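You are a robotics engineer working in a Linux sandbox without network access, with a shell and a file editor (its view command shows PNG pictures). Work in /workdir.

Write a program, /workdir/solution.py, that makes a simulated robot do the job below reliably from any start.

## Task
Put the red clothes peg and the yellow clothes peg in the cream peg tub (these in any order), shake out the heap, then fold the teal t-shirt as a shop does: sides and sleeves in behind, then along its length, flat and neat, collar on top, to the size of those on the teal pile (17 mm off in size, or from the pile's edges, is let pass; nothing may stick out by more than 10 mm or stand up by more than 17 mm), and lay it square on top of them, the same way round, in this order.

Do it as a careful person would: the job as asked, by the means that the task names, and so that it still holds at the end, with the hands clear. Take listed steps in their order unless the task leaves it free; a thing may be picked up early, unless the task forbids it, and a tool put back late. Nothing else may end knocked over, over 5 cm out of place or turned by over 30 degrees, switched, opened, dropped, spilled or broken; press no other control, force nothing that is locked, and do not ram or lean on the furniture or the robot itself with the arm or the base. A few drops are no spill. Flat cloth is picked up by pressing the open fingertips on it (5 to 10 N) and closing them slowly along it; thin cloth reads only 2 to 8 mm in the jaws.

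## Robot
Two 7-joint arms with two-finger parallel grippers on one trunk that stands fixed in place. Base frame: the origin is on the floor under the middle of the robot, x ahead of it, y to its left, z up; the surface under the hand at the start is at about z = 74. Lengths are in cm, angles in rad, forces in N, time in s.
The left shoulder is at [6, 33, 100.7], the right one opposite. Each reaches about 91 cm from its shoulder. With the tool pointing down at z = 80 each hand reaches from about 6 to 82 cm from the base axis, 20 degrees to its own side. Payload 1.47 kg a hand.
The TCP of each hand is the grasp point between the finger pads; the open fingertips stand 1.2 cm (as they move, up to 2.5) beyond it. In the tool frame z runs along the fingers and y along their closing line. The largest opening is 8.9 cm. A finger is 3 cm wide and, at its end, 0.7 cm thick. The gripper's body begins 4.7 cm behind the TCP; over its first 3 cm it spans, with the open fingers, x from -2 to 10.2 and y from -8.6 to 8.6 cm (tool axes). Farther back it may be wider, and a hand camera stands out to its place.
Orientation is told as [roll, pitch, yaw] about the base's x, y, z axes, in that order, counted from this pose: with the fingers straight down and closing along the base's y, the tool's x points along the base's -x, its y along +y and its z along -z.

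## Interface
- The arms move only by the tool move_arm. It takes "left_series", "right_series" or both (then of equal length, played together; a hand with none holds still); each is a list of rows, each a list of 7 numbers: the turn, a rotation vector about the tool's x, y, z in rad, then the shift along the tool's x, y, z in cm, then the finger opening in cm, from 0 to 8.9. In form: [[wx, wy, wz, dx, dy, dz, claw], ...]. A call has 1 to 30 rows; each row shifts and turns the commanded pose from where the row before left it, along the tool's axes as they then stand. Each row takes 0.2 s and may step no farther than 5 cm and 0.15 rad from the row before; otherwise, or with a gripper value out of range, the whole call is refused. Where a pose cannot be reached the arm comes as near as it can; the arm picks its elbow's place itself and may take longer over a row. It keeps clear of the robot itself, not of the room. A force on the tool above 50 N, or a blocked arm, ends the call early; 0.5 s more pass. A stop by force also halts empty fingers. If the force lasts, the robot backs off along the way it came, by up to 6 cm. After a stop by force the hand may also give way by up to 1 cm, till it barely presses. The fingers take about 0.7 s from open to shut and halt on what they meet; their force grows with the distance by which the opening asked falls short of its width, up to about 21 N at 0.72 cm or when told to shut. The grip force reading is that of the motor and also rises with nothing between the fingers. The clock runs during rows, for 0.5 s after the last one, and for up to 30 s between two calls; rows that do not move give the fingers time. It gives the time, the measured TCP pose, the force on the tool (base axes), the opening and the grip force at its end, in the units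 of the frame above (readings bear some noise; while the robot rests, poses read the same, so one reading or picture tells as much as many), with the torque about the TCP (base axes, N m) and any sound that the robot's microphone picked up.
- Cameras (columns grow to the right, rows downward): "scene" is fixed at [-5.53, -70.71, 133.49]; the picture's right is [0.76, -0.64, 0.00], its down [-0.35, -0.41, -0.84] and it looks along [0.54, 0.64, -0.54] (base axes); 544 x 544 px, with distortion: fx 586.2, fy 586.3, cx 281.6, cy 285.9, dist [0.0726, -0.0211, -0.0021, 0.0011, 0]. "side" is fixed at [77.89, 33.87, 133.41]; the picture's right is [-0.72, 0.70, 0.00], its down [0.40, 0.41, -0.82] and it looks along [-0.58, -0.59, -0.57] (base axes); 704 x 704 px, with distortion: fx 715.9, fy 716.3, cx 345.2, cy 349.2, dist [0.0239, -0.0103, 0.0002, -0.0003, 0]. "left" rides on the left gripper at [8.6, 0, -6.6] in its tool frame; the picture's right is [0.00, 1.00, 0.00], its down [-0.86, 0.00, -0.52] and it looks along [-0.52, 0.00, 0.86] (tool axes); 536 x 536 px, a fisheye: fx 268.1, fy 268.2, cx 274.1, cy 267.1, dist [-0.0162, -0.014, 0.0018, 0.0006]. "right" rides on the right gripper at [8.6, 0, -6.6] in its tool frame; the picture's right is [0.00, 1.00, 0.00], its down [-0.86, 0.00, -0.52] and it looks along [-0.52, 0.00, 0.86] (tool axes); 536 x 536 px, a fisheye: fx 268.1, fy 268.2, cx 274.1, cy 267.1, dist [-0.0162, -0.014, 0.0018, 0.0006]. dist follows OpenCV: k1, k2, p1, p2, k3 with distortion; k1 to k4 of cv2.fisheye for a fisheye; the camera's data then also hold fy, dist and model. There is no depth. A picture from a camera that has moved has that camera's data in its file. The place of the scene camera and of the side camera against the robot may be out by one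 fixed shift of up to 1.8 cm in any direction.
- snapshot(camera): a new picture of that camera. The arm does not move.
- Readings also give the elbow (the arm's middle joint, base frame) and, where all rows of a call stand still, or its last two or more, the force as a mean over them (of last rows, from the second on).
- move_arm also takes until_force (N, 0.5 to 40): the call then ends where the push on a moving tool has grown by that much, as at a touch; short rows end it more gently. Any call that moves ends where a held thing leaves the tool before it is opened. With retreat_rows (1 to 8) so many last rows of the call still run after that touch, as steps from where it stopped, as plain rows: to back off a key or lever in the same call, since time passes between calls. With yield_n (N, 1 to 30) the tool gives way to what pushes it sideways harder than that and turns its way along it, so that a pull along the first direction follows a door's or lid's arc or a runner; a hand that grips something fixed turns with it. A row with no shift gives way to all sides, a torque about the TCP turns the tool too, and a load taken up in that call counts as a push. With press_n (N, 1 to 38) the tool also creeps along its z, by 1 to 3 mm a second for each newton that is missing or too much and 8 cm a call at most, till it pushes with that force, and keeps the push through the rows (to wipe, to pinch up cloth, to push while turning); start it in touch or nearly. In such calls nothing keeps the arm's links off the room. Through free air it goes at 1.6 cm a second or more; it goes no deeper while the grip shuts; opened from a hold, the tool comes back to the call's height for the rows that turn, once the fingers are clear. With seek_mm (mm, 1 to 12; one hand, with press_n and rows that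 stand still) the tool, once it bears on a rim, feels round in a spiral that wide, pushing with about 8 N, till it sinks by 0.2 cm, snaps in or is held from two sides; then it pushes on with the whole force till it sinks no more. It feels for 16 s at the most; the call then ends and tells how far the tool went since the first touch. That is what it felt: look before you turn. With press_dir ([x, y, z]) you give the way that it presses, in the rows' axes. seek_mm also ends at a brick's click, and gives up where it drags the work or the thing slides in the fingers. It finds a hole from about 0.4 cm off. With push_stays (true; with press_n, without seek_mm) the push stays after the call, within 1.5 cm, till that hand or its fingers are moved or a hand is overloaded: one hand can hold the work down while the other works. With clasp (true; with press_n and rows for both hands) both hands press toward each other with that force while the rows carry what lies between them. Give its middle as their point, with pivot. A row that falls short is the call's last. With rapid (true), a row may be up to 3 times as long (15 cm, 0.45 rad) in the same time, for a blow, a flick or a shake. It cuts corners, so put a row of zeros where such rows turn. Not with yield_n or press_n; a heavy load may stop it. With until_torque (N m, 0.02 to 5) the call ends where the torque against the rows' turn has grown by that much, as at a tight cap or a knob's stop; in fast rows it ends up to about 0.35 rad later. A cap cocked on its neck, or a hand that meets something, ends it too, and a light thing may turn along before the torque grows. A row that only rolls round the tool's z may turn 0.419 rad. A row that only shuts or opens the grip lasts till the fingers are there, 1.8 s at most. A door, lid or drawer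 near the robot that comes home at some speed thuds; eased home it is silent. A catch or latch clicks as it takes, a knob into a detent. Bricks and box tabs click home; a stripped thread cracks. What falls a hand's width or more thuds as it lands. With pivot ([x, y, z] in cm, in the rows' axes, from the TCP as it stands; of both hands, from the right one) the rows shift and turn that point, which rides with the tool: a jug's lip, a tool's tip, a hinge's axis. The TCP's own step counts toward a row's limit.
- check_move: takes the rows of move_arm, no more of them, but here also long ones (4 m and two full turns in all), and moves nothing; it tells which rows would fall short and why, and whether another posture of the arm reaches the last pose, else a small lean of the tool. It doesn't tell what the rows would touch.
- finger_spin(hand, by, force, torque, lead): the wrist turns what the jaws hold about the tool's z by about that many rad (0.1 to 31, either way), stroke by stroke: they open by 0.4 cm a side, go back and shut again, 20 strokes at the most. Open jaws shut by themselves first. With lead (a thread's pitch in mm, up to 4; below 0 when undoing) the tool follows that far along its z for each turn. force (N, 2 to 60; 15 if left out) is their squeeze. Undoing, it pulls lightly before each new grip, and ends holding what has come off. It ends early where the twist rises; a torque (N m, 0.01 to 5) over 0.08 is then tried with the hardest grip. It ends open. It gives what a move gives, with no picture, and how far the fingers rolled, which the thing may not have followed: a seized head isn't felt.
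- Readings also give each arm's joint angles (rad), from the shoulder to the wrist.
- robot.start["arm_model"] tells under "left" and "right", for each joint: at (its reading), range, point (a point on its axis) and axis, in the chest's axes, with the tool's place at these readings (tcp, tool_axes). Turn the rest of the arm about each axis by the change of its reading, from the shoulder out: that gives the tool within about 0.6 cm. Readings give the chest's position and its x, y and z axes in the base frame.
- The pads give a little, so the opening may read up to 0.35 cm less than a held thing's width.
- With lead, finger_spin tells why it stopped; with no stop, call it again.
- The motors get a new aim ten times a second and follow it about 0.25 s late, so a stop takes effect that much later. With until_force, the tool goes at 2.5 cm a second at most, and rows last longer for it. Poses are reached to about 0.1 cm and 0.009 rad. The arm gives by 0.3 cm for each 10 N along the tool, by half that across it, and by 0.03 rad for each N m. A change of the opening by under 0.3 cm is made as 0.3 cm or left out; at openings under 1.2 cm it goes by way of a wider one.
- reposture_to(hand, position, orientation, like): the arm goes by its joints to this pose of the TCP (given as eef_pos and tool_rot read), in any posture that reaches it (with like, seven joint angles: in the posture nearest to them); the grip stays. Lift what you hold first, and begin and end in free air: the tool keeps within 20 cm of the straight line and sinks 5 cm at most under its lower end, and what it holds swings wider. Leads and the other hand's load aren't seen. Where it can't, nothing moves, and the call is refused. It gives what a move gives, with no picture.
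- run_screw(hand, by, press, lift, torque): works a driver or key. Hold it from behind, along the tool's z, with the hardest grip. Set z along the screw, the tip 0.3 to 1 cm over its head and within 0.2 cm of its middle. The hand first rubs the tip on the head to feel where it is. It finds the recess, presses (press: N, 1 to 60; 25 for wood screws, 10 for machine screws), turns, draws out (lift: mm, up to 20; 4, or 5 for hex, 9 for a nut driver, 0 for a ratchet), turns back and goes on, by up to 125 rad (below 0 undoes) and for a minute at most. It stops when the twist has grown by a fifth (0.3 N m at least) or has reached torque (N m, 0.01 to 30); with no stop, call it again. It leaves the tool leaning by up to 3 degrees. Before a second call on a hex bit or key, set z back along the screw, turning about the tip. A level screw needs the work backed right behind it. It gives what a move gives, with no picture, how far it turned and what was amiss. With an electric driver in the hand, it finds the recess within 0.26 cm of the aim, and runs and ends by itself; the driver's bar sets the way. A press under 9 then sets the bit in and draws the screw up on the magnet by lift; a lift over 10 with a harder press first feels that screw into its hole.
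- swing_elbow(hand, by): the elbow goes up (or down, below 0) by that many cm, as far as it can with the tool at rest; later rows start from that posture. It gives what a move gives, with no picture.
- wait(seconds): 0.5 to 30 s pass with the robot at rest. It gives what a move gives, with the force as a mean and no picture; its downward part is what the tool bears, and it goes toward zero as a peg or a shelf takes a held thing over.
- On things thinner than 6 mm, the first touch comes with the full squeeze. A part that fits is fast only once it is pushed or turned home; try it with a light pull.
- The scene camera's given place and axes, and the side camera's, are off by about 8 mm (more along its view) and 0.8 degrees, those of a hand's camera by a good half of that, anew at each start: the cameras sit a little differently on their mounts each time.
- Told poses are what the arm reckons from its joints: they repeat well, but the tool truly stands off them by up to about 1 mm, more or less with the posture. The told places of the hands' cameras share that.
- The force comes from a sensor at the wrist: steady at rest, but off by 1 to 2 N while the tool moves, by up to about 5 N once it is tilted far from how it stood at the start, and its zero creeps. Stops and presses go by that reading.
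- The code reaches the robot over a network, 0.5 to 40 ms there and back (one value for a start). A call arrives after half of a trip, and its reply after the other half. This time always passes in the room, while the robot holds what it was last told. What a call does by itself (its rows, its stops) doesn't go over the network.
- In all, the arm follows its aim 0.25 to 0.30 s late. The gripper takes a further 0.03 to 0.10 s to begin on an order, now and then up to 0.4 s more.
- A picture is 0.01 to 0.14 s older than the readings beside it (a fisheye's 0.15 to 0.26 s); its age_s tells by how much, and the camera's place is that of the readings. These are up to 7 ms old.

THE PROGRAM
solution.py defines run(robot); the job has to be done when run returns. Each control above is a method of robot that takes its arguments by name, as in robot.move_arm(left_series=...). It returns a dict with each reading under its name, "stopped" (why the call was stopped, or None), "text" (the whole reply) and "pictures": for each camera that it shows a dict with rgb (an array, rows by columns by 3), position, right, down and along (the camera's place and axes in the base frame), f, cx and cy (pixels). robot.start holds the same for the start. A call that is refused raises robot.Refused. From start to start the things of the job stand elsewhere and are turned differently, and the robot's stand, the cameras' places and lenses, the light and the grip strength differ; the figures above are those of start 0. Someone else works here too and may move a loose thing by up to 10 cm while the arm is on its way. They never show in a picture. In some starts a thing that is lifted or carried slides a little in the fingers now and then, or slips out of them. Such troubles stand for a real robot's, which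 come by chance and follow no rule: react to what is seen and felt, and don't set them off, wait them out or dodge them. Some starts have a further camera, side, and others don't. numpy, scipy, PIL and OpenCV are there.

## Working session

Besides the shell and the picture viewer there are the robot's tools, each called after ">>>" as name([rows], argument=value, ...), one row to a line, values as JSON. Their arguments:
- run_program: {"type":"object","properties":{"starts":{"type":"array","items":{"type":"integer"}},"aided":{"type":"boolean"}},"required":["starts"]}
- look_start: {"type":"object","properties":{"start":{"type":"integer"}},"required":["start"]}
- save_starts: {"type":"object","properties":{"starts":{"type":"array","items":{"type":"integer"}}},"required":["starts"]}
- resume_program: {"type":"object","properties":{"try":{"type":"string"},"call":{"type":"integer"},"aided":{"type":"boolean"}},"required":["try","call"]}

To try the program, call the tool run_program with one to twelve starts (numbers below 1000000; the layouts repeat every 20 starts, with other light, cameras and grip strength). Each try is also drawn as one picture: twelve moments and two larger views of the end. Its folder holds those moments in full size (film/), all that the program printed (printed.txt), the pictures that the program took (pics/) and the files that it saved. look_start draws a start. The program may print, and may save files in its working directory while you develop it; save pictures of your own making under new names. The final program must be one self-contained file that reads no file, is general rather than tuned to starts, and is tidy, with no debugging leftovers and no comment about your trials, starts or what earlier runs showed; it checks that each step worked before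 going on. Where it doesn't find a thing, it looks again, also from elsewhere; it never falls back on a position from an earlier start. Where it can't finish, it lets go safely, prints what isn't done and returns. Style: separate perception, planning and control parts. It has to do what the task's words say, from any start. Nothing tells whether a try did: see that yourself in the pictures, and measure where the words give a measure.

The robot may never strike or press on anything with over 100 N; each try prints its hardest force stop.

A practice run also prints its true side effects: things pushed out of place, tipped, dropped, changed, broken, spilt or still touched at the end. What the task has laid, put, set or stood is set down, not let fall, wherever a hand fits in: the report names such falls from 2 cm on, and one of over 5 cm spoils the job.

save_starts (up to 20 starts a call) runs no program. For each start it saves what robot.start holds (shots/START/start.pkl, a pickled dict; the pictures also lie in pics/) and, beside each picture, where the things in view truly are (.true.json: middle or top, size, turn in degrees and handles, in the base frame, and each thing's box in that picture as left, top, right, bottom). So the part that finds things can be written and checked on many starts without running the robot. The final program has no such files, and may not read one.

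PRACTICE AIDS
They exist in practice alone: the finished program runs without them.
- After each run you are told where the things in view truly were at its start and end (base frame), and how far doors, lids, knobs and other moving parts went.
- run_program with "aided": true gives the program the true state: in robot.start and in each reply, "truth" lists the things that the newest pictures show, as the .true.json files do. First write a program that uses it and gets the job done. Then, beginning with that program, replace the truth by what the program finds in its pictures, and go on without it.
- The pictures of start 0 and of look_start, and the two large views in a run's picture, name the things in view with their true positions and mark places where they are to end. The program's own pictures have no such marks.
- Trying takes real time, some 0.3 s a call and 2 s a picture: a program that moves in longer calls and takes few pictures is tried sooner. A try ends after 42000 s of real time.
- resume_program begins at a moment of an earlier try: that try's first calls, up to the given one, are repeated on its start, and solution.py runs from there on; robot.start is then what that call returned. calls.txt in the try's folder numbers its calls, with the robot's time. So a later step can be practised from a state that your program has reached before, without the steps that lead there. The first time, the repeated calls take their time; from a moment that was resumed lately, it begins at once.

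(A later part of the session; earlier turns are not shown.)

View /workdir/pics/t.png

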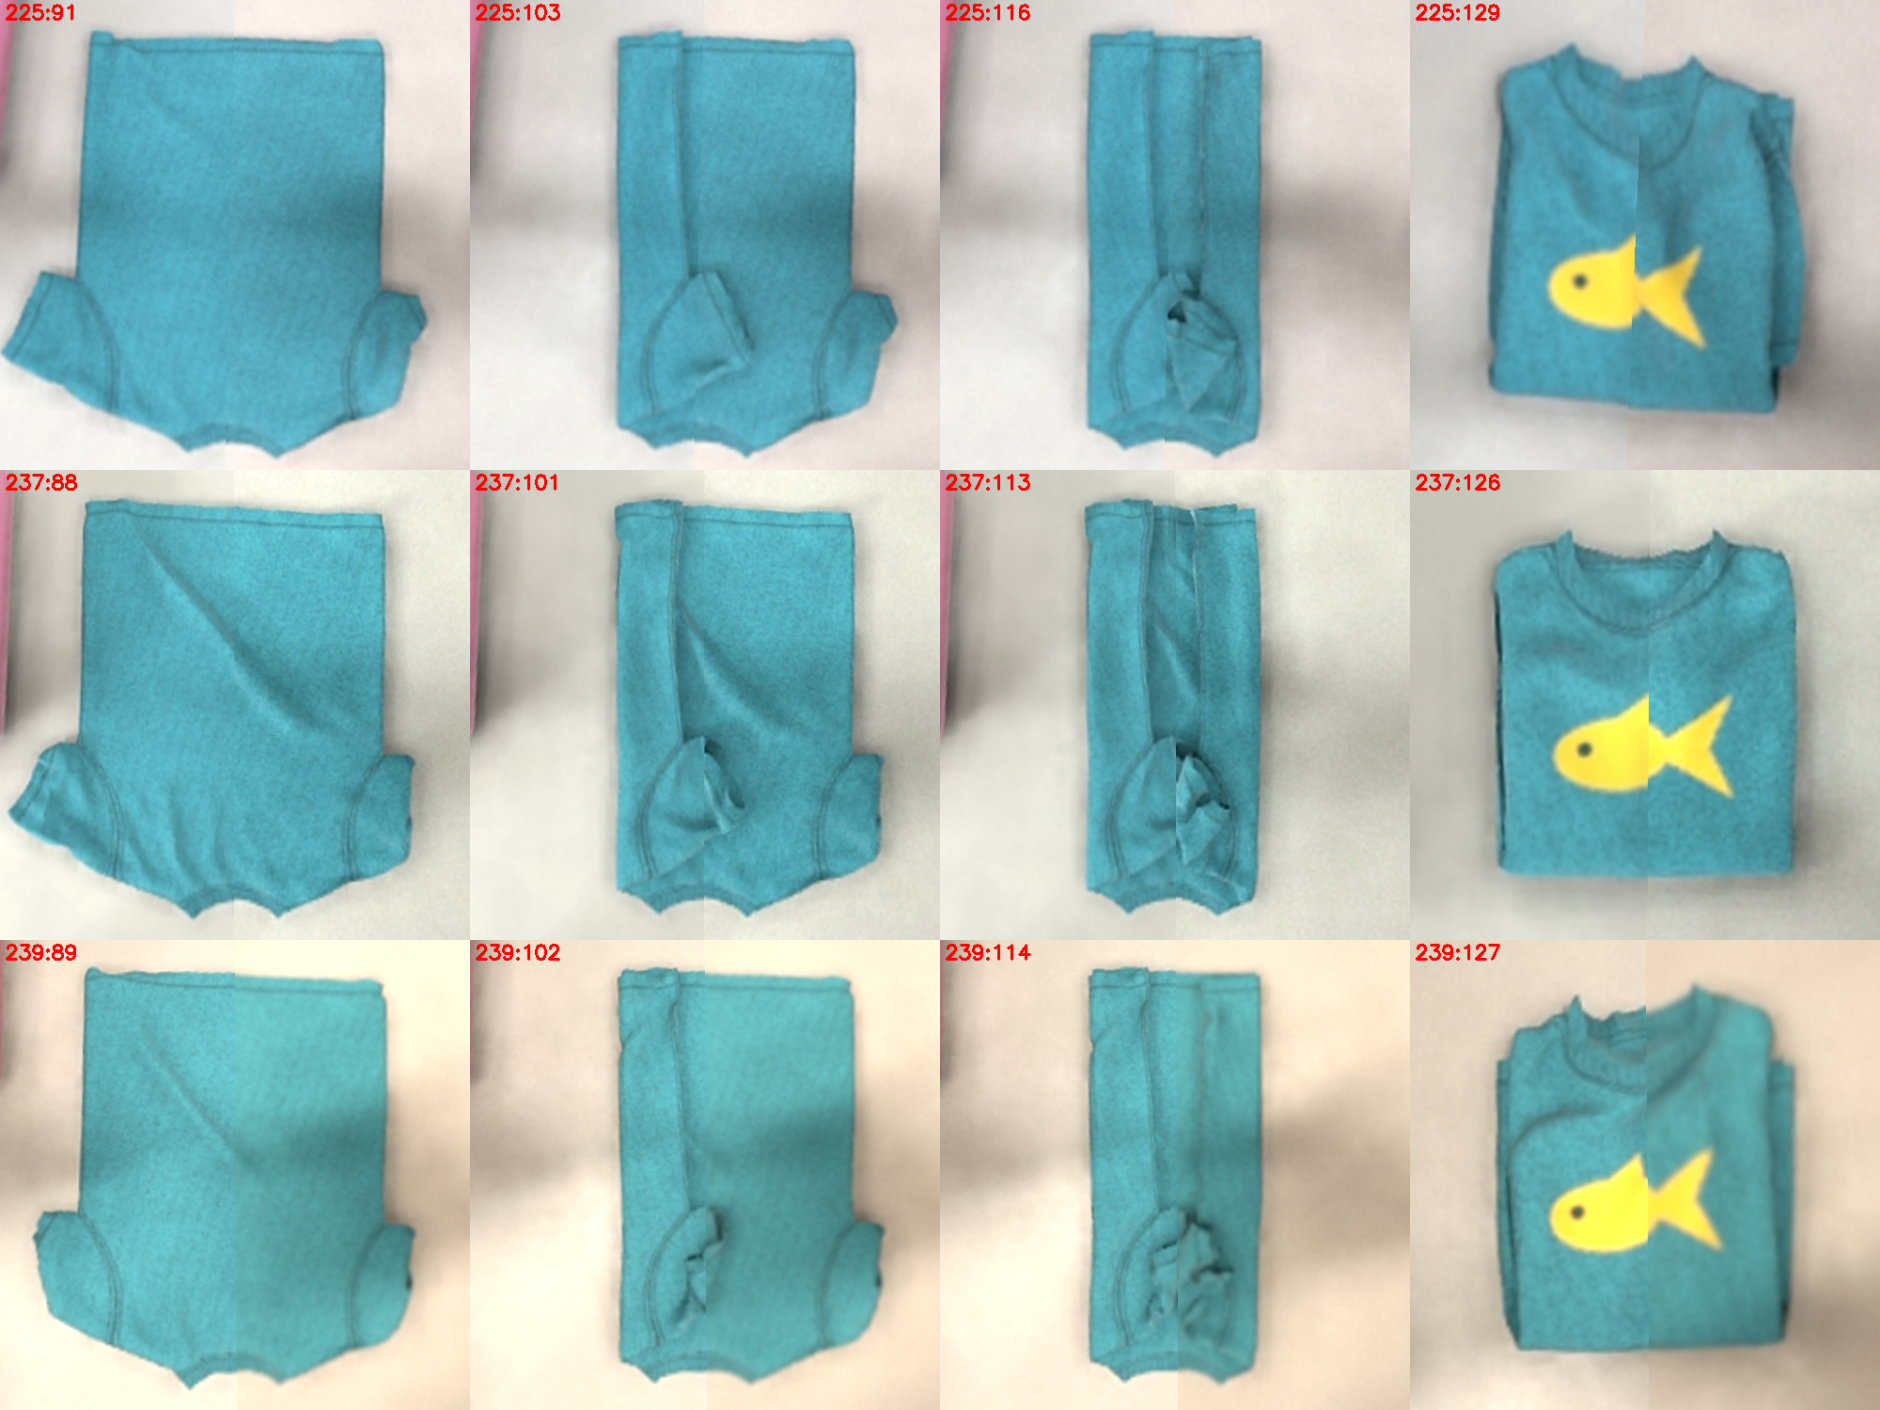

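```bash
cd /workdir && ls && wc -l src/*.py solution.py
```

```text
dev
keep
mk.sh
mont.py
pics
runs
sheet.py
shots
sidev.py
solution.py
src
src_015
src_017
src_019
src_021
src_024
src_030
src_034
src_035
src_036
src_038
src_039
start0
tr.py
tv.py
    83 src/p0_head.py
   210 src/p1_camera.py
   137 src/p2_things.py
   108 src/p3_shirt.py
   166 src/p4_paths.py
   301 src/p5_plans.py
   133 src/p6_control.py
   348 src/p7_job.py
  1486 solution.py
  2972 total
```

```bash
cd /workdir && grep -n "MOST_TO_NUDGE\|def packet_is_neat\|MOST_OVERHANG" src/*.py && cat dev/seq9.py && cat dev/meas.py
```

```text
src/p5_plans.py:223:def packet_is_neat(seen, shirt):
src/p7_job.py:15:MOST_OVERHANG, MOST_TO_NUDGE = 1.1, 1.7
src/p7_job.py:263:        return self.straighten_sides(top) < MOST_OVERHANG
src/p7_job.py:290:            if not paths or overhang(outline, pile) > MOST_TO_NUDGE:
"""seq9.py run start...: the last five looks of clean runs, and the trace pictures"""
exec(open('/workdir/dev/cl.py').read())
ims=[]
for a in sys.argv[1:]:
    run,n,*ks=a.split(':'); R=Run(run,n); ls=[R.no(f) for f in R.fs[LEFT][5:]]; rs=[R.no(f) for f in R.fs[RIGHT]]
    L=[(l,min(r for r in rs if r>l)) for l in ls]
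    print(a,L)
    L=L[int(ks[0]):int(ks[0])+5] if ks else L[-5:]
    S0=R.look(*L[0])[0]; sh=S0.lying().place
    for k,(l,r) in enumerate(L):
        S,(Lp,P)=R.look(l,r)
        if k>=3:
            F,ln=packet_frame(S,sh); print('  ',l,f'len {ln:.1f} w {[round(float(np.ptp(S.extent(F,1,a,a+3))),1) for a in (-8.5,-2,4)]} over {overhang(S.outline,F):.2f}',packet_is_neat(S,sh))
        if k==4: continue
        im=np.ascontiguousarray(view(Place(sh.origin,sh.angle+PI),Lp,P,-46,4,25,res=.1) if k<3 else view(F,Lp,P,-15,15,15,z=75.2,res=.06)); cv2.putText(im,f'{n}:{l}',(5,20),0,.7,(0,0,255),2); ims.append(im)
mont(ims,size=470,cols=4)
"""meas.py run [starts]: final stack of clean runs: overhang per side, stereo heights, picture"""
exec(open('/workdir/dev/cl.py').read())
run=sys.argv[1]; starts=sys.argv[2:] or [d.split('start')[1] for d in sorted(glob.glob(f'runs/{run}_start*'))]
def sides(o,pile):
    a,c=pile.local(o).T; L,W=PILE_HALF; out=[]
    for name,v,sel in (('near',-a-L,(a<0)&(abs(c)<W-1)),('far',a-L,(a>0)&(abs(c)<W-1)),('left',c-W,(c>0)&(abs(a)<L-2)),('right',-c-W,(c<0)&(abs(a)<L-2))):
        out.append(f'{name} {np.median(v[sel]):5.2f}/{v.max():4.2f}')
    return '  '.join(out)
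ims=[];ims2=[]
for n in starts:
    R=Run(run,n); ns=[R.no(f) for f in R.fs[RIGHT]]; D=[json.load(open(f[:-4]+'.json')) for f in R.fs[RIGHT]]
    tr=[k for k in range(6,len(ns)-1) if abs(D[k]['position'][2]-108)<.5 and abs(D[k+1]['position'][2]-108)<.5 and distance(D[k]['position'],D[k+1]['position'])>20 and abs(D[k]['right'][1])<.5]
    looks=[b for a,b in R.looks()]; print(n)
    for k in tr:
        Ps=[R.pic(RIGHT,k),R.pic(RIGHT,k+1)]
        if abs(D[k-1]['position'][2]-112)<.5:
            P=R.pic(RIGHT,k-1); b=find_board(P); p0=find_pile(P,b); o=pile_outline(Ps,p0.place,PILE_TOP); pile=top_shirt(p0,o)
        else:
            o=pile_outline(Ps,pile,STACK_TOP); print(f'   {ns[k]} stack',sides(o,pile),f'| {overhang(o,pile):.2f}'); last=Ps
    fr=pile; res=.08; Ps=last
    u,v=np.meshgrid(np.arange(14,-14,-res),np.arange(14,-14,-res),indexing='ij'); w=fr.world(np.stack([u,v],-1)); zs=np.arange(78.5,85.5,.1); C=[]
    G=[np.log(cv2.GaussianBlur(P.rgb.astype(np.float32).mean(-1),(0,0),.9)+8) for P in Ps]
    for z in zs:
        I=[cv2.remap(g,P.pixels(np.dstack([w,np.full_like(u,z)])).astype(np.float32),None,cv2.INTER_LINEAR) for P,g in zip(Ps,G)]
        I=[i-cv2.GaussianBlur(i,(0,0),9) for i in I]; B=lambda x:cv2.GaussianBlur(x,(0,0),8)
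        C.append(B(I[0]*I[1])/np.sqrt(B(I[0]**2)*B(I[1]**2)+1e-9))
    C=np.array(C); H=zs[C.argmax(0)]; q=C.max(0); inside=(abs(u)<10)&(abs(v)<8.3); good=inside&(q>.6)
    print(f'      height median {np.median(H[good]):.1f} p90 {np.percentile(H[good],90):.1f} (share {good.sum()/inside.sum():.2f})')
    res=.06; u,v=np.meshgrid(np.arange(15,-15,-res),np.arange(15,-15,-res),indexing='ij'); w=fr.world(np.stack([u,v],-1))
    I=[enh(cv2.remap(P.rgb,P.pixels(np.dstack([w,np.full_like(u,80.3)])).astype(np.float32),None,cv2.INTER_CUBIC)[...,::-1].copy(),130/np.median(P.rgb[P.usable()>0].max(-1))) for P in Ps]
    im=np.ascontiguousarray(np.where((u/11.45+v/9.45<0)[...,None],I[0],I[1]))
    qq=lambda x,y:(int((15-y)/res),int((15-x)/res)); cv2.rectangle(im,qq(11.45,9.45),qq(-11.45,-9.45),(0,0,255),1)
    cv2.putText(im,f'{run}_{n}',(3,22),0,.8,(0,0,0),2); ims.append(im)
mont(ims,size=400,cols=4)
```

```bash
cd /workdir && cat src/p0_head.py src/p3_shirt.py src/p5_plans.py
```

```text
"""Pegs into their tub; the t-shirt shaken out, folded and laid on the pile.

Lengths are in cm and angles in rad, in the robot's base frame. The file has
four parts: perception, planning, control, and the job that ties them together.
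"""
import itertools
from collections import namedtuple
from contextlib import suppress

import cv2
import numpy as np
from scipy.ndimage import maximum_filter1d
from scipy.optimize import least_squares, minimize
from scipy.spatial.transform import Rotation

PI = np.pi
LEFT, RIGHT = "left", "right"
HANDS = (LEFT, RIGHT)
SIDE = {LEFT: 1.0, RIGHT: -1.0}
AHEAD = np.array([1.0, 0.0])

TABLE, TABLE_EDGE = 74.0, 24.5
BOARD_TOP = TABLE + 0.8
BOARD_HALF = np.array([13.0, 17.0])
BOARD_CORNERS = BOARD_HALF * [(1, -1), (1, 1), (-1, 1), (-1, -1)]
BASIN_HEIGHT = 7.0
TUB_SIDE, TUB_HEIGHT, TUB_FLOOR = 9.5, 4.0, 0.4
PEG_LENGTH, PEG_HEIGHT = 7.2, 1.6
PILE_LENGTH, PILE_WIDTH, PILE_TOP = 22.9, 18.9, BOARD_TOP + 4.2
PILE_HALF = np.array([PILE_LENGTH, PILE_WIDTH]) / 2
STACK_TOP = PILE_TOP + 2.5


class Unfinished(Exception):
    """A step of the job that could not be done."""


class Mishap(Exception):
    """Something went wrong that another attempt may put right."""


def unit(vector):
    vector = np.asarray(vector, float)
    return vector / (np.linalg.norm(vector) + 1e-12)


def heading(vector):
    return float(np.arctan2(vector[1], vector[0]))


def towards(angle):
    return np.array([np.cos(angle), np.sin(angle)])


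def left_of(vector):
    return np.array([-vector[1], vector[0]])


def wrapped(angle, period=2 * PI):
    return (angle + period / 2) % period - period / 2


def distance(a, b):
    return float(np.linalg.norm(np.subtract(a, b)))


class Place(namedtuple("Place", "origin angle")):
    """A frame on the table: its first axis points along `angle`."""

    @property
    def along(self):
        return towards(self.angle)

    @property
    def across(self):
        return left_of(self.along)

    def world(self, points):
        return self.origin + np.asarray(points, float) @ np.array([self.along, self.across])

    def local(self, points):
        return (np.asarray(points, float) - self.origin) @ np.array([self.along, self.across]).T



# ---------------------------------------------------------------------------
# Perception: the shirt
# ---------------------------------------------------------------------------

# The flat shirt's outline in its own frame, which starts at the hem's middle and points to the collar.
HALF_WIDTH, SHIRT_LENGTH, SLEEVES_AT = 15.9, 43.5, 33.0
PRINT_AT = (27.0, 0.0)
OUTLINE_PLAY = 1.5
TOP = Edge([(40.3, -12.5), (43.5, -5.3), (42.3, -2.7), (42, 0), (42.3, 2.7), (43.5, 5.3), (40.3, 12.5)],
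           [(21, HALF_WIDTH), (11, HALF_WIDTH)], [(11, -HALF_WIDTH), (21, -HALF_WIDTH)], margin=OUTLINE_PLAY)
Lying = namedtuple("Lying", "place hem flat face_up")


def frame_of_hem(ends):
    return Place(ends.mean(0), heading(ends[1] - ends[0]) + PI / 2)


class Silhouette:
    """The loose shirt's outline on the table, as far as several pictures agree on it."""

    def __init__(self, pictures, board):
        views = [TopView(picture, TABLE + 0.4, (12, 84), (-42, 42)) for picture in pictures]
        self.view = view = views[0]
        yellow = [each.coloured("yellow") for each in views]
        cloth = [each.coloured("teal") | each.coloured("yellow", 0.1) for each in views]
        agreed = np.any(cloth, 0) & np.all([mask | ~each.seen for mask, each in zip(cloth, views)], 0)
        on_board = board.local(view.points)
        off_board = (np.abs(on_board) > BOARD_HALF + 0.5).any(-1) & (on_board[..., 1] > 0)
        patches = view.patches(view.grown(view.grown(agreed & off_board, 0.45), -0.45), 40)
        if not patches:
            raise Mishap("the shirt is not in view")
        mask = ~view.patches(~patches[0], 0)[0]
        self.outline = view.outline(mask)
        self.points = view.points[mask]
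        self.printed = view.points[mask & np.any(yellow, 0)]
        self.field = np.clip(view.depth(mask) / OUTLINE_PLAY, -1, 1)

    def corners(self, arm=26):
        """Indices of the outline's sharp outward turns, judged over `arm` points to each side."""
        ahead = np.roll(self.outline, -arm, 0) - self.outline
        directions = np.arctan2(ahead[:, 1], ahead[:, 0])
        turns = wrapped(directions - np.roll(directions, arm))
        return np.flatnonzero((turns > 0.7) & (turns == maximum_filter1d(turns, arm, mode="wrap")))

    def hem(self, arm=50):
        """The hem's ends: square corners a shirt's width apart on a straight edge. None if there are none."""
        found = []
        for i, j in itertools.permutations(self.corners(), 2):
            ends, last = self.outline[[i, j]], (j - i) % len(self.outline)
            local = Place(ends[0], heading(ends[1] - ends[0])).local(np.roll(self.outline, -i, 0))
            length, bow = local[last, 0], np.abs(local[:last, 1]).max()
            if 26 < length < 34.5 and bow < 3.2 and self.body_follows(frame_of_hem(ends), length):
                slants = [abs(heading(side) - PI / 2) for side in (local[-arm], local[(last + arm) % len(local)] - local[last])]
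                if max(slants) < 0.7:
                    found.append((abs(length - 2 * HALF_WIDTH) / 4 + bow / 2 + sum(slants), ends))
        return min(found, key=lambda item: item[0])[1] if found else None

    def print_area(self, chosen=slice(None)):
        return len(self.printed[chosen]) * self.view.cell ** 2

    def body_follows(self, shirt, hem_length):
        """Whether the cloth beyond a supposed hem keeps its width and has the print, if that shows, in its place."""
        along, across = shirt.local(self.points).T
        waist = across[np.abs(along - 12) < 0.3]
        in_place = self.print_area() < 10 or distance(shirt.local(self.printed.mean(0)), PRINT_AT) < 11
        return in_place and len(waist) > 0 and np.ptp(waist) > hem_length - 3.3

    def lying(self):
        """How the shirt lies; None while its hem is not free."""
        hem = self.hem()
        if hem is None:
            return None
        by_hem = frame_of_hem(hem)
        by_top = TOP.settle(self.view, self.field, by_hem)
        if TOP.match(self.view, self.field, by_top) > 0.78 and distance(by_hem.origin, by_top.origin) < 2.5:
            place = Place(by_hem.origin, heading(by_top.world([SHIRT_LENGTH, 0]) - by_hem.origin))
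            return Lying(place, hem, True, self.print_area() > 10)
        return Lying(by_hem, hem, False, self.fish_faces_left(by_hem))

    def fish_faces_left(self, shirt):
        """True of a shirt on its back, also with its top turned over: the printed fish's body is left of the axis."""
        across = shirt.local(self.printed)[:, 1]
        if self.print_area() > 20:
            across -= (across.min() + across.max()) / 2
        return self.print_area(np.abs(across - 2.6) < 1.5) > self.print_area(np.abs(across + 2.6) < 1.5)

    def shoulders_smooth(self, shirt):
        """Whether both shoulders slope gently; a pleat beside a sleeve makes the outline drop steeply."""
        middle = self.extent(shirt, 1, 12, 22).mean()
        reaches = [[self.extent(shirt, 0, middle + side * out - 0.6, middle + side * out + 0.6)[1] for out in (9.4, 14.0)]
                   for side in (-1, 1)]
        return max(inner - outer for inner, outer in reaches) < 3.3

    def extent(self, frame, axis, low, high):
        """Least and greatest reach along one axis of a frame, typical of the band from `low` to `high` on the other."""
        local = frame.local(self.points)
        bands = [local[np.abs(local[:, 1 - axis] - at) < 0.3, axis] for at in np.linspace(low, high, 7)]
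        reaches = [(band.min(), band.max()) for band in bands if len(band)]
        if len(reaches) < 4:
            raise Mishap("the shirt does not lie where it should")
        return np.median(reaches, axis=0)

    def outward(self, tip):
        """The way in which a corner of the outline points."""
        near = self.points[np.linalg.norm(self.points - tip, axis=1) < 4.5]
        return unit(tip - near.mean(0))


# ---------------------------------------------------------------------------
# Planning: where to pinch the shirt, and how to hold it
# ---------------------------------------------------------------------------

# How cloth is taken: the opening, the thickness under the inner finger, the most that the fingers may lean,
# from how far inside and above the hand comes in, and the least gap that shows that all layers are caught.
Bite = namedtuple("Bite", "opening thickness most_lean way_in least_gap", defaults=(0.0, 0.0, (7, 8), 0.14))
# The fingers meet `at`; the outer one comes in along `sweep` (zero: both close in); the camera is best on side `camera`.
Pinch = namedtuple("Pinch", "at sweep camera bite floor", defaults=(Bite(3.2), TABLE))
Fold = namedtuple("Fold", "pinch landing height lean lead", defaults=(0.0,))

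HEM_AT = 68.5
CREASE, HEM_CREASE = PILE_WIDTH / 2 - 0.15, PILE_WIDTH / 2 - 0.65
SLEEVE_HEIGHTS = (1.5, 2.3)
SHOULDER_GRIP, SHOULDER_DEPTH = 7.0, 3.4
GRIP_FROM_COLLAR, GRIP_DEPTH = 5.6, 2.5
PAT_HEIGHT = 0.25
PATS_LENGTHEN = 1.2
LEAST_BULGE, DROOPING_BULGE = 0.5, 0.7
PILE_IN_REACH = np.array([43.0, -37.0])


def pinch_pose(hand, pinch, camera):
    z, opening = pinch.floor + 0.55 + 0.38 * pinch.bite.thickness, pinch.bite.opening
    inner = Pose.of(pinch.at, z, yaw_for(hand, pinch.at, camera), pinch_lean(pinch, opening), opening)
    return inner.by_finger(pinch.sweep)


def coming_in(start, pinch):
    """The two poses by which a hand comes to a pinch: one beside and above it, one straight above."""
    inside, above = pinch.bite.way_in
    return start.moved(inside * pinch.sweep, above), start.moved(up=above / 2)


class Workspace:
    """The free table between the board and the washing tub; the shirt is laid along the first axis of `lane`."""

    def __init__(self, board, basin):
        self.board = board
        self.basin = cv2.convexHull(basin.astype(np.float32)) if len(basin) else None
        rightmost = board.world(BOARD_CORNERS)[:, 1].max() + 25.5
        for slant in np.arange(0, -0.3, -0.01):
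            self.lane = Place(np.array([25.0, max(-2.0 + 12 * slant, rightmost)]) - 25.0 * towards(slant), slant)
            corner, side = (self.from_basin(self.lane.world([along, HALF_WIDTH])) for along in (HEM_AT - 2.2, 48))
            if corner > 6.3 and side > 2.0:
                break

    def from_basin(self, point):
        return np.inf if self.basin is None else -cv2.pointPolygonTest(self.basin, tuple(map(float, point)), True)

    def can_pinch(self, point):
        off_board = (np.abs(self.board.local(point)) - BOARD_HALF).max() > 2.5
        return TABLE_EDGE < point[0] < 72 and point[1] < 38 and off_board and self.from_basin(point) > 3.0

    def can_take(self, pinches):
        return all(self.can_pinch(pinch.at) for pinch in pinches.values())

    def pinch_poses(self, pinches, turns=dict.fromkeys(HANDS, 0.0)):
        """The open hands just above the cloth, their cameras clear and their wrists free to go on by `turns`."""
        sides = (1, -1) if distance(pinches[LEFT].at, pinches[RIGHT].at) > 18 else (1,)

        def merit(hand, at, camera):
            yaw = yaw_for(hand, at, camera)
            later = yaw_margin(hand, self.lane.world([30, 0]), yaw + turns[hand])
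            clear = min(self.from_basin(at + camera * out) for out in (4, 7, 10)) > 1.0
            return min(yaw_margin(hand, at, yaw), later, 0.15), clear

        poses = {}
        for hand, pinch in pinches.items():
            camera = max((side * pinch.camera for side in sides), key=lambda camera: merit(hand, pinch.at, camera))
            poses[hand] = pinch_pose(hand, pinch, camera)
        return poses

    def plan_hold(self, pinches, lane):
        """Pinch poses for a two-handed hold that is to stand across a lane, and that hold."""
        line = pinches[LEFT].at - pinches[RIGHT].at
        turns = {hand: wrapped(heading(SIDE[hand] * line) - heading(pinch.camera)) - line_turn(pinches) + lane.angle
                 for hand, pinch in pinches.items()}
        starts = self.pinch_poses(pinches, turns)
        return starts, Hold(lane, float(np.linalg.norm(line)), {hand: starts[hand].yaw + turns[hand] for hand in HANDS})


def line_turn(points):
    """How far the line from the right hand's point to the left hand's is turned from lying straight across."""
    return wrapped(heading(points[LEFT].at - points[RIGHT].at) - PI / 2)


class Hold(namedtuple("Hold", "lane span yaws")):
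    """Two hands on the cloth, side by side across a lane: how far apart they are, and their yaws."""

    def pose(self, hand, along, z):
        return Pose.of(self.lane.world([along, SIDE[hand] * self.span / 2]), z, self.yaws[hand])

    def route(self, *points):
        return {hand: [within_reach(hand, self.pose(hand, *point)) for point in points] for hand in HANDS}

    def lift_route(self, starts, along, z):
        """From the pinches up to a point of the lane, turning about the middle between the hands."""
        middle = (np.mean([pose.at for pose in starts.values()], 0) + self.lane.world([along, 0])) / 2
        back = (line_turn(starts) - self.lane.angle) / 2
        halfway = Hold(Place(middle, self.lane.angle + back), self.span, {hand: yaw + back for hand, yaw in self.yaws.items()})
        return {hand: [starts[hand].moved(up=5), halfway.pose(hand, 0, (TABLE + z) / 2), self.pose(hand, along, z)]
                for hand in HANDS}


def side_by_side(first, second):
    """Two pinches, the one farther left for the left hand."""
    return dict(zip(HANDS, sorted((first, second), key=lambda pinch: -pinch.at[1])))


def end_pinches(seen, workspace, other_pair):
    """Pinches on the two farthest tips of crumpled cloth; with `other_pair`, on its third corner and one of those tips.

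    Of these, a pair too far apart for a hem or a side must be the sleeves; failing that, the nearer pair may be the hem.
    """
    outline = np.array([point for point in seen.outline[::3] if workspace.can_pinch(point)])
    if len(outline) < 10:
        raise Unfinished("the shirt lies out of reach")
    apart = np.linalg.norm(outline[:, None] - outline, axis=-1)
    tips = outline[list(np.unravel_index(apart.argmax(), apart.shape))]
    if other_pair:
        corner = outline[np.abs((outline - tips[0]) @ left_of(unit(tips[1] - tips[0]))).argmax()]
        pairs = [pair for pair in ((corner, tips[0]), (corner, tips[1])) if distance(*pair) > 18]
        tips = min(pairs, key=lambda pair: (distance(*pair) < 38, distance(*pair)), default=tips)
    return side_by_side(*[Pinch(tip - 1.2 * seen.outward(tip), np.zeros(2), seen.outward(tip)) for tip in tips])


def sleeve_pinches(seen, shirt):
    """Pinches on both sleeves of the spread shirt, level with each other."""
    edges = seen.extent(shirt, 1, SLEEVES_AT - 1, SLEEVES_AT + 1)
    return side_by_side(*[Pinch(shirt.world([SLEEVES_AT, edge - side * 1.8]), np.zeros(2), side * shirt.across)
                          for side, edge in zip((-1, 1), edges)])


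def hem_pinches(hem, face_up):
    """Pinches on the hem's corners, shared out so that the shirt comes down on its face when laid away from the robot."""
    shirt = frame_of_hem(hem)
    pinches = [Pinch(corner + 2.05 * shirt.along - 1.2 * side * shirt.across, shirt.along, side * shirt.across, Bite(3.4))
               for side, corner in zip((1, -1), hem)]
    return dict(zip(HANDS if face_up else HANDS[::-1], pinches))


def changed_over(pinches):
    return {LEFT: pinches[RIGHT], RIGHT: pinches[LEFT]}


def hands_would_cross(pinches):
    def stretch(shared_out):
        return max(distance(pinch.at, SHOULDER[hand][:2]) for hand, pinch in shared_out.items())

    return abs(line_turn(pinches)) > 1.85 or stretch(pinches) > max(67, stretch(changed_over(pinches)))


def lies_in_lane(seen, lying, lane):
    """Whether the shirt lies on its face at full length, with its hem at the lane's far end."""
    if lying is None or lying.face_up or lying.place.local(seen.outline)[:, 0].max() < 37:
        return False
    return distance(lying.place.origin, lane.world([HEM_AT, 0])) < 3.5 and abs(wrapped(lying.place.angle - lane.angle - PI)) < 0.15


def can_be_folded(lying, workspace):
    return lying.flat and distance(*lying.hem) > 28.5 and min(map(workspace.from_basin, lying.hem)) > 4.5


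def lies_smooth(seen, lying):
    """Whether the flat shirt has its full size, with no tuck at the hem and no pleat at a shoulder."""
    full_size = distance(*lying.hem) > 2 * HALF_WIDTH - 2.5 and collar_reach(seen, lying.place) > SHIRT_LENGTH - 1.15
    return full_size and seen.shoulders_smooth(lying.place)


def side_fold(seen, shirt, side):
    """Folds for the hem's corner and the sleeve that turn one side in; the side left of the shirt's axis comes second.

    The near hand comes in low, under the other arm, and its wrist leads the way out from there.
    """
    inward, second = -side * shirt.across, side > 0
    outline = shirt.local(seen.outline)
    sleeve = outline[(outline[:, 0] > SLEEVES_AT - 1.5) & (outline[:, 0] < SLEEVES_AT + 3)]
    tip = sleeve[np.argmax(side * sleeve[:, 1])]
    corner_across = seen.extent(shirt, 1, 2, 4)[int(second)] - side * 2.0
    corner = (seen.extent(shirt, 0, corner_across - 0.8, corner_across + 0.8)[0] + 1.7, corner_across)
    far, near = (RIGHT, LEFT) if second else (LEFT, RIGHT)
    grips = {far: (corner, (0, 14), HEM_CREASE, (1.1, 0.2)),
             near: (tip - (0, side * 2.2), (11, 6), CREASE, (SLEEVE_HEIGHTS[int(second)], 0.6, 0.18))}
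    folds = {}
    for hand, (point, way_in, line, arch) in grips.items():
        pinch = Pinch(shirt.world(point), inward, -shirt.along, Bite(3.0, way_in=way_in))
        folds[hand] = Fold(pinch, pinch.at + inward * (2 * (side * point[1] - line) - 0.6), *arch)
    return folds


def collar_reach(seen, frame):
    """How far the neck's two points lie along a frame that points to the collar."""
    return np.mean([seen.extent(frame, 0, across - 0.6, across + 0.6)[1] for across in (-5.3, 5.3)])


def length_fold(seen, shirt):
    """Folds for both hands that bring the narrowed shirt's shoulders, flaps and all, over to its hem."""
    hem_middle, chest_middle = seen.extent(shirt, 1, 3, 10).mean(), seen.extent(shirt, 1, 30, 39).mean()
    crease = collar_reach(seen, shirt) - PILE_LENGTH + 0.3
    folds = {}
    for hand, side in SIDE.items():
        across = chest_middle - side * SHOULDER_GRIP
        along = seen.extent(shirt, 0, across - 1, across + 1)[1] - SHOULDER_DEPTH
        at = shirt.world([along, across])
        bite = Bite(np.clip(at[0] - TABLE_EDGE, 3.0, SHOULDER_DEPTH + 1.2), thickness=0.3, most_lean=0.06, least_gap=0.25)
        pinch = Pinch(at, -shirt.along, -side * shirt.across, bite)
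        folds[hand] = Fold(pinch, shirt.world([2 * crease - along, across - chest_middle + hem_middle]), 2.2, 0.28)
    return folds


def packet_frame(seen, shirt):
    """The folded shirt's frame, from its middle toward its collar, and its length."""
    collar, crease = seen.extent(shirt, 0, -6, 6)
    near, far = (np.array([along, seen.extent(shirt, 1, along - 2, along + 2).mean()]) for along in (crease - 4, collar + 6))
    frame = Place(shirt.world(near), shirt.angle + heading(far - near))
    ends = [seen.extent(frame, 0, -6, 6)[0], collar_reach(seen, frame)]
    return Place(frame.world([np.mean(ends), 0]), wrapped(frame.angle)), np.ptp(ends)


def packet_is_neat(seen, shirt):
    """Whether the folded shirt shows its print and has about the size of those on the pile, with nothing sticking out."""
    packet, length = packet_frame(seen, shirt)
    widths = np.array([np.ptp(seen.extent(packet, 1, along, along + 3)) for along in (-8.5, -2, 4)])
    fits = abs(length + PATS_LENGTHEN - PILE_LENGTH) < 1.3 and abs(max(widths) - PILE_WIDTH) < 1.4 and min(widths) > PILE_WIDTH - 2.0
    return fits and seen.print_area() > 35 and overhang(seen.outline, packet) < 1.3


def packet_pinches(seen, packet, along):
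    """Pinches on the sides near the collar: with these and the crease, all folds are held while the packet hangs."""
    edges = seen.extent(packet, 1, along - 1.5, along + 1.5)
    bite = Bite(GRIP_DEPTH + 1.8, thickness=1.1, most_lean=0.55, way_in=(-2, 8), least_gap=0.48)
    return side_by_side(*[Pinch(packet.world([along, edge - side * GRIP_DEPTH]), -side * packet.across, packet.along, bite)
                          for side, edge in zip((-1, 1), edges)])


# Ways of the hands with the packet, from the pinch and to the release: how far along and how high the fingertips are,
# how far the fingers lean inward, how far they are rolled with the hanging packet, and the slack left between them.
LIFTING = ((-1, TABLE + 6, 0.6, 0.25, 0.1), (-5, TABLE + 12, 0.8, 0.7, 0.8), (-10, TABLE + 17.5, 0.95, 1.2, 1.4),
           (-11, TABLE + 25, 0.95, 1.35, 1.5))
STACKING = ((-17.2, PILE_TOP + 21, 0.95, 1.35, 1.5), (-17.2, PILE_TOP + 16, 0.95, 1.3, 1.5), (-9.8, PILE_TOP + 11, 0.9, 0.85, 1.2),
            (-3.0, PILE_TOP + 4.6, 0.75, 0.3, 0.6), (-0.2, PILE_TOP + 1.7, 0.6, 0, 0.1), (-0.2, PILE_TOP + 1.5, 0.6, -0.28, -1.0))


def packet_route(lane, span, steps):
    return {hand: [Pose.of(lane.world([along, side * (span - slack) / 2]), z, lane.angle + PI - side * roll, -side * lean * lane.across)
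                   for along, z, lean, roll, slack in steps] for hand, side in SIDE.items()}


def leaving_path(start, outward):
    """Draws the lower finger out from under the packet's edge, on the level, and rises."""
    tilt = np.linalg.norm(start.lean)
    return [start.but(opening=opening).moved(outward * (opening * np.cos(tilt) / 2 + out), opening * np.sin(tilt) / 2 + up)
            for opening, out, up in ((2.5, 0, 0), (5, 0, 0), (5, 0.1, 0.1), (5, 0.5, 2), (5, 1, 6), (5, 1, 10))]


def pat_path(pile, along):
    """The right hand's way for a pat on each side of the stack, on two spread fingertips."""
    spots = [Pose.of(pile.world([along, across]), PILE_TOP, pile.angle + PI, opening=4.5) for across in (4.7, -4.7)]
    return [spot.moved(up=up) for spot in spots for up in (5.5, 2.4, 0.9, PAT_HEIGHT, PAT_HEIGHT, 2.4, 5.5)]


def nudge_path(outline, pile, side):
    """The right hand's way, fingers shut, to push in the three largest bulges of one side; empty if it has none.

    A large bulge droops, so it is pushed from lower down, except at the far end, where the tub stands.
    """
    sizes, path = bulges(outline, pile, side), []
    for along in sorted(at for at in sorted(sizes, key=sizes.get)[-3:] if sizes[at] > LEAST_BULGE):
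        z, stop = (PILE_TOP - 0.6, 0.6) if sizes[along] > DROOPING_BULGE and along < 1 else (PILE_TOP + 0.2, 0.15)
        start, above = sizes[along] + 1.4, PILE_TOP + 3
        steps = ((start, above), (start, z + 0.6), (start - 0.1, z), ((start + stop) / 2, z), (stop, z), (stop, z),
                 (stop + 0.3, z), (start, z + 0.3), (start, above))
        path += [Pose.of(pile.world([along, side * (PILE_WIDTH / 2 + out)]), level, pile.angle + PI) for out, level in steps]
    return path


def corner_views(pile):
    """The right hand's poses with its camera above the pile's near right corner and its far left one."""
    return [Pose.of_camera(np.r_[pile.world(side * (PILE_HALF - 0.3)), PILE_TOP + 29], pile.angle + yaw)
            for side, yaw in ((-1, PI / 2), (1, PI))]


def board_shift(board, pile, packet):
    """The shift of the board that brings the pile within reach of both hands; a steeper slant would turn the board."""
    wanted = (PILE_IN_REACH - pile.origin) @ np.array([board.along, board.across]).T
    room = board.local(packet.points)[:, 1].min() - BOARD_HALF[1] - 3.3
    across = max(min(wanted[1], room), 0.0)
    return board.along * np.clip(wanted[0], -0.2 * across, 0.2 * across) + board.across * across


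def push_route(board, shift):
    """The right hand's way down beside the board, along with it on two spread fingers, and up again."""
    way = board.across * np.sign(shift @ board.across)
    contact = board.origin - way * (BOARD_HALF[1] + 1.3)
    touching = Pose.of(contact, TABLE + 0.25 - WIDE_SHORTER, yaw_for(RIGHT, contact, -way), opening=WIDE)
    end = touching.moved(shift)
    return ([touching.moved(-2.2 * way, 16), touching.moved(-2.2 * way)], [touching, end],
            [end.moved(-way), end.moved(-2 * way, 16)])
```

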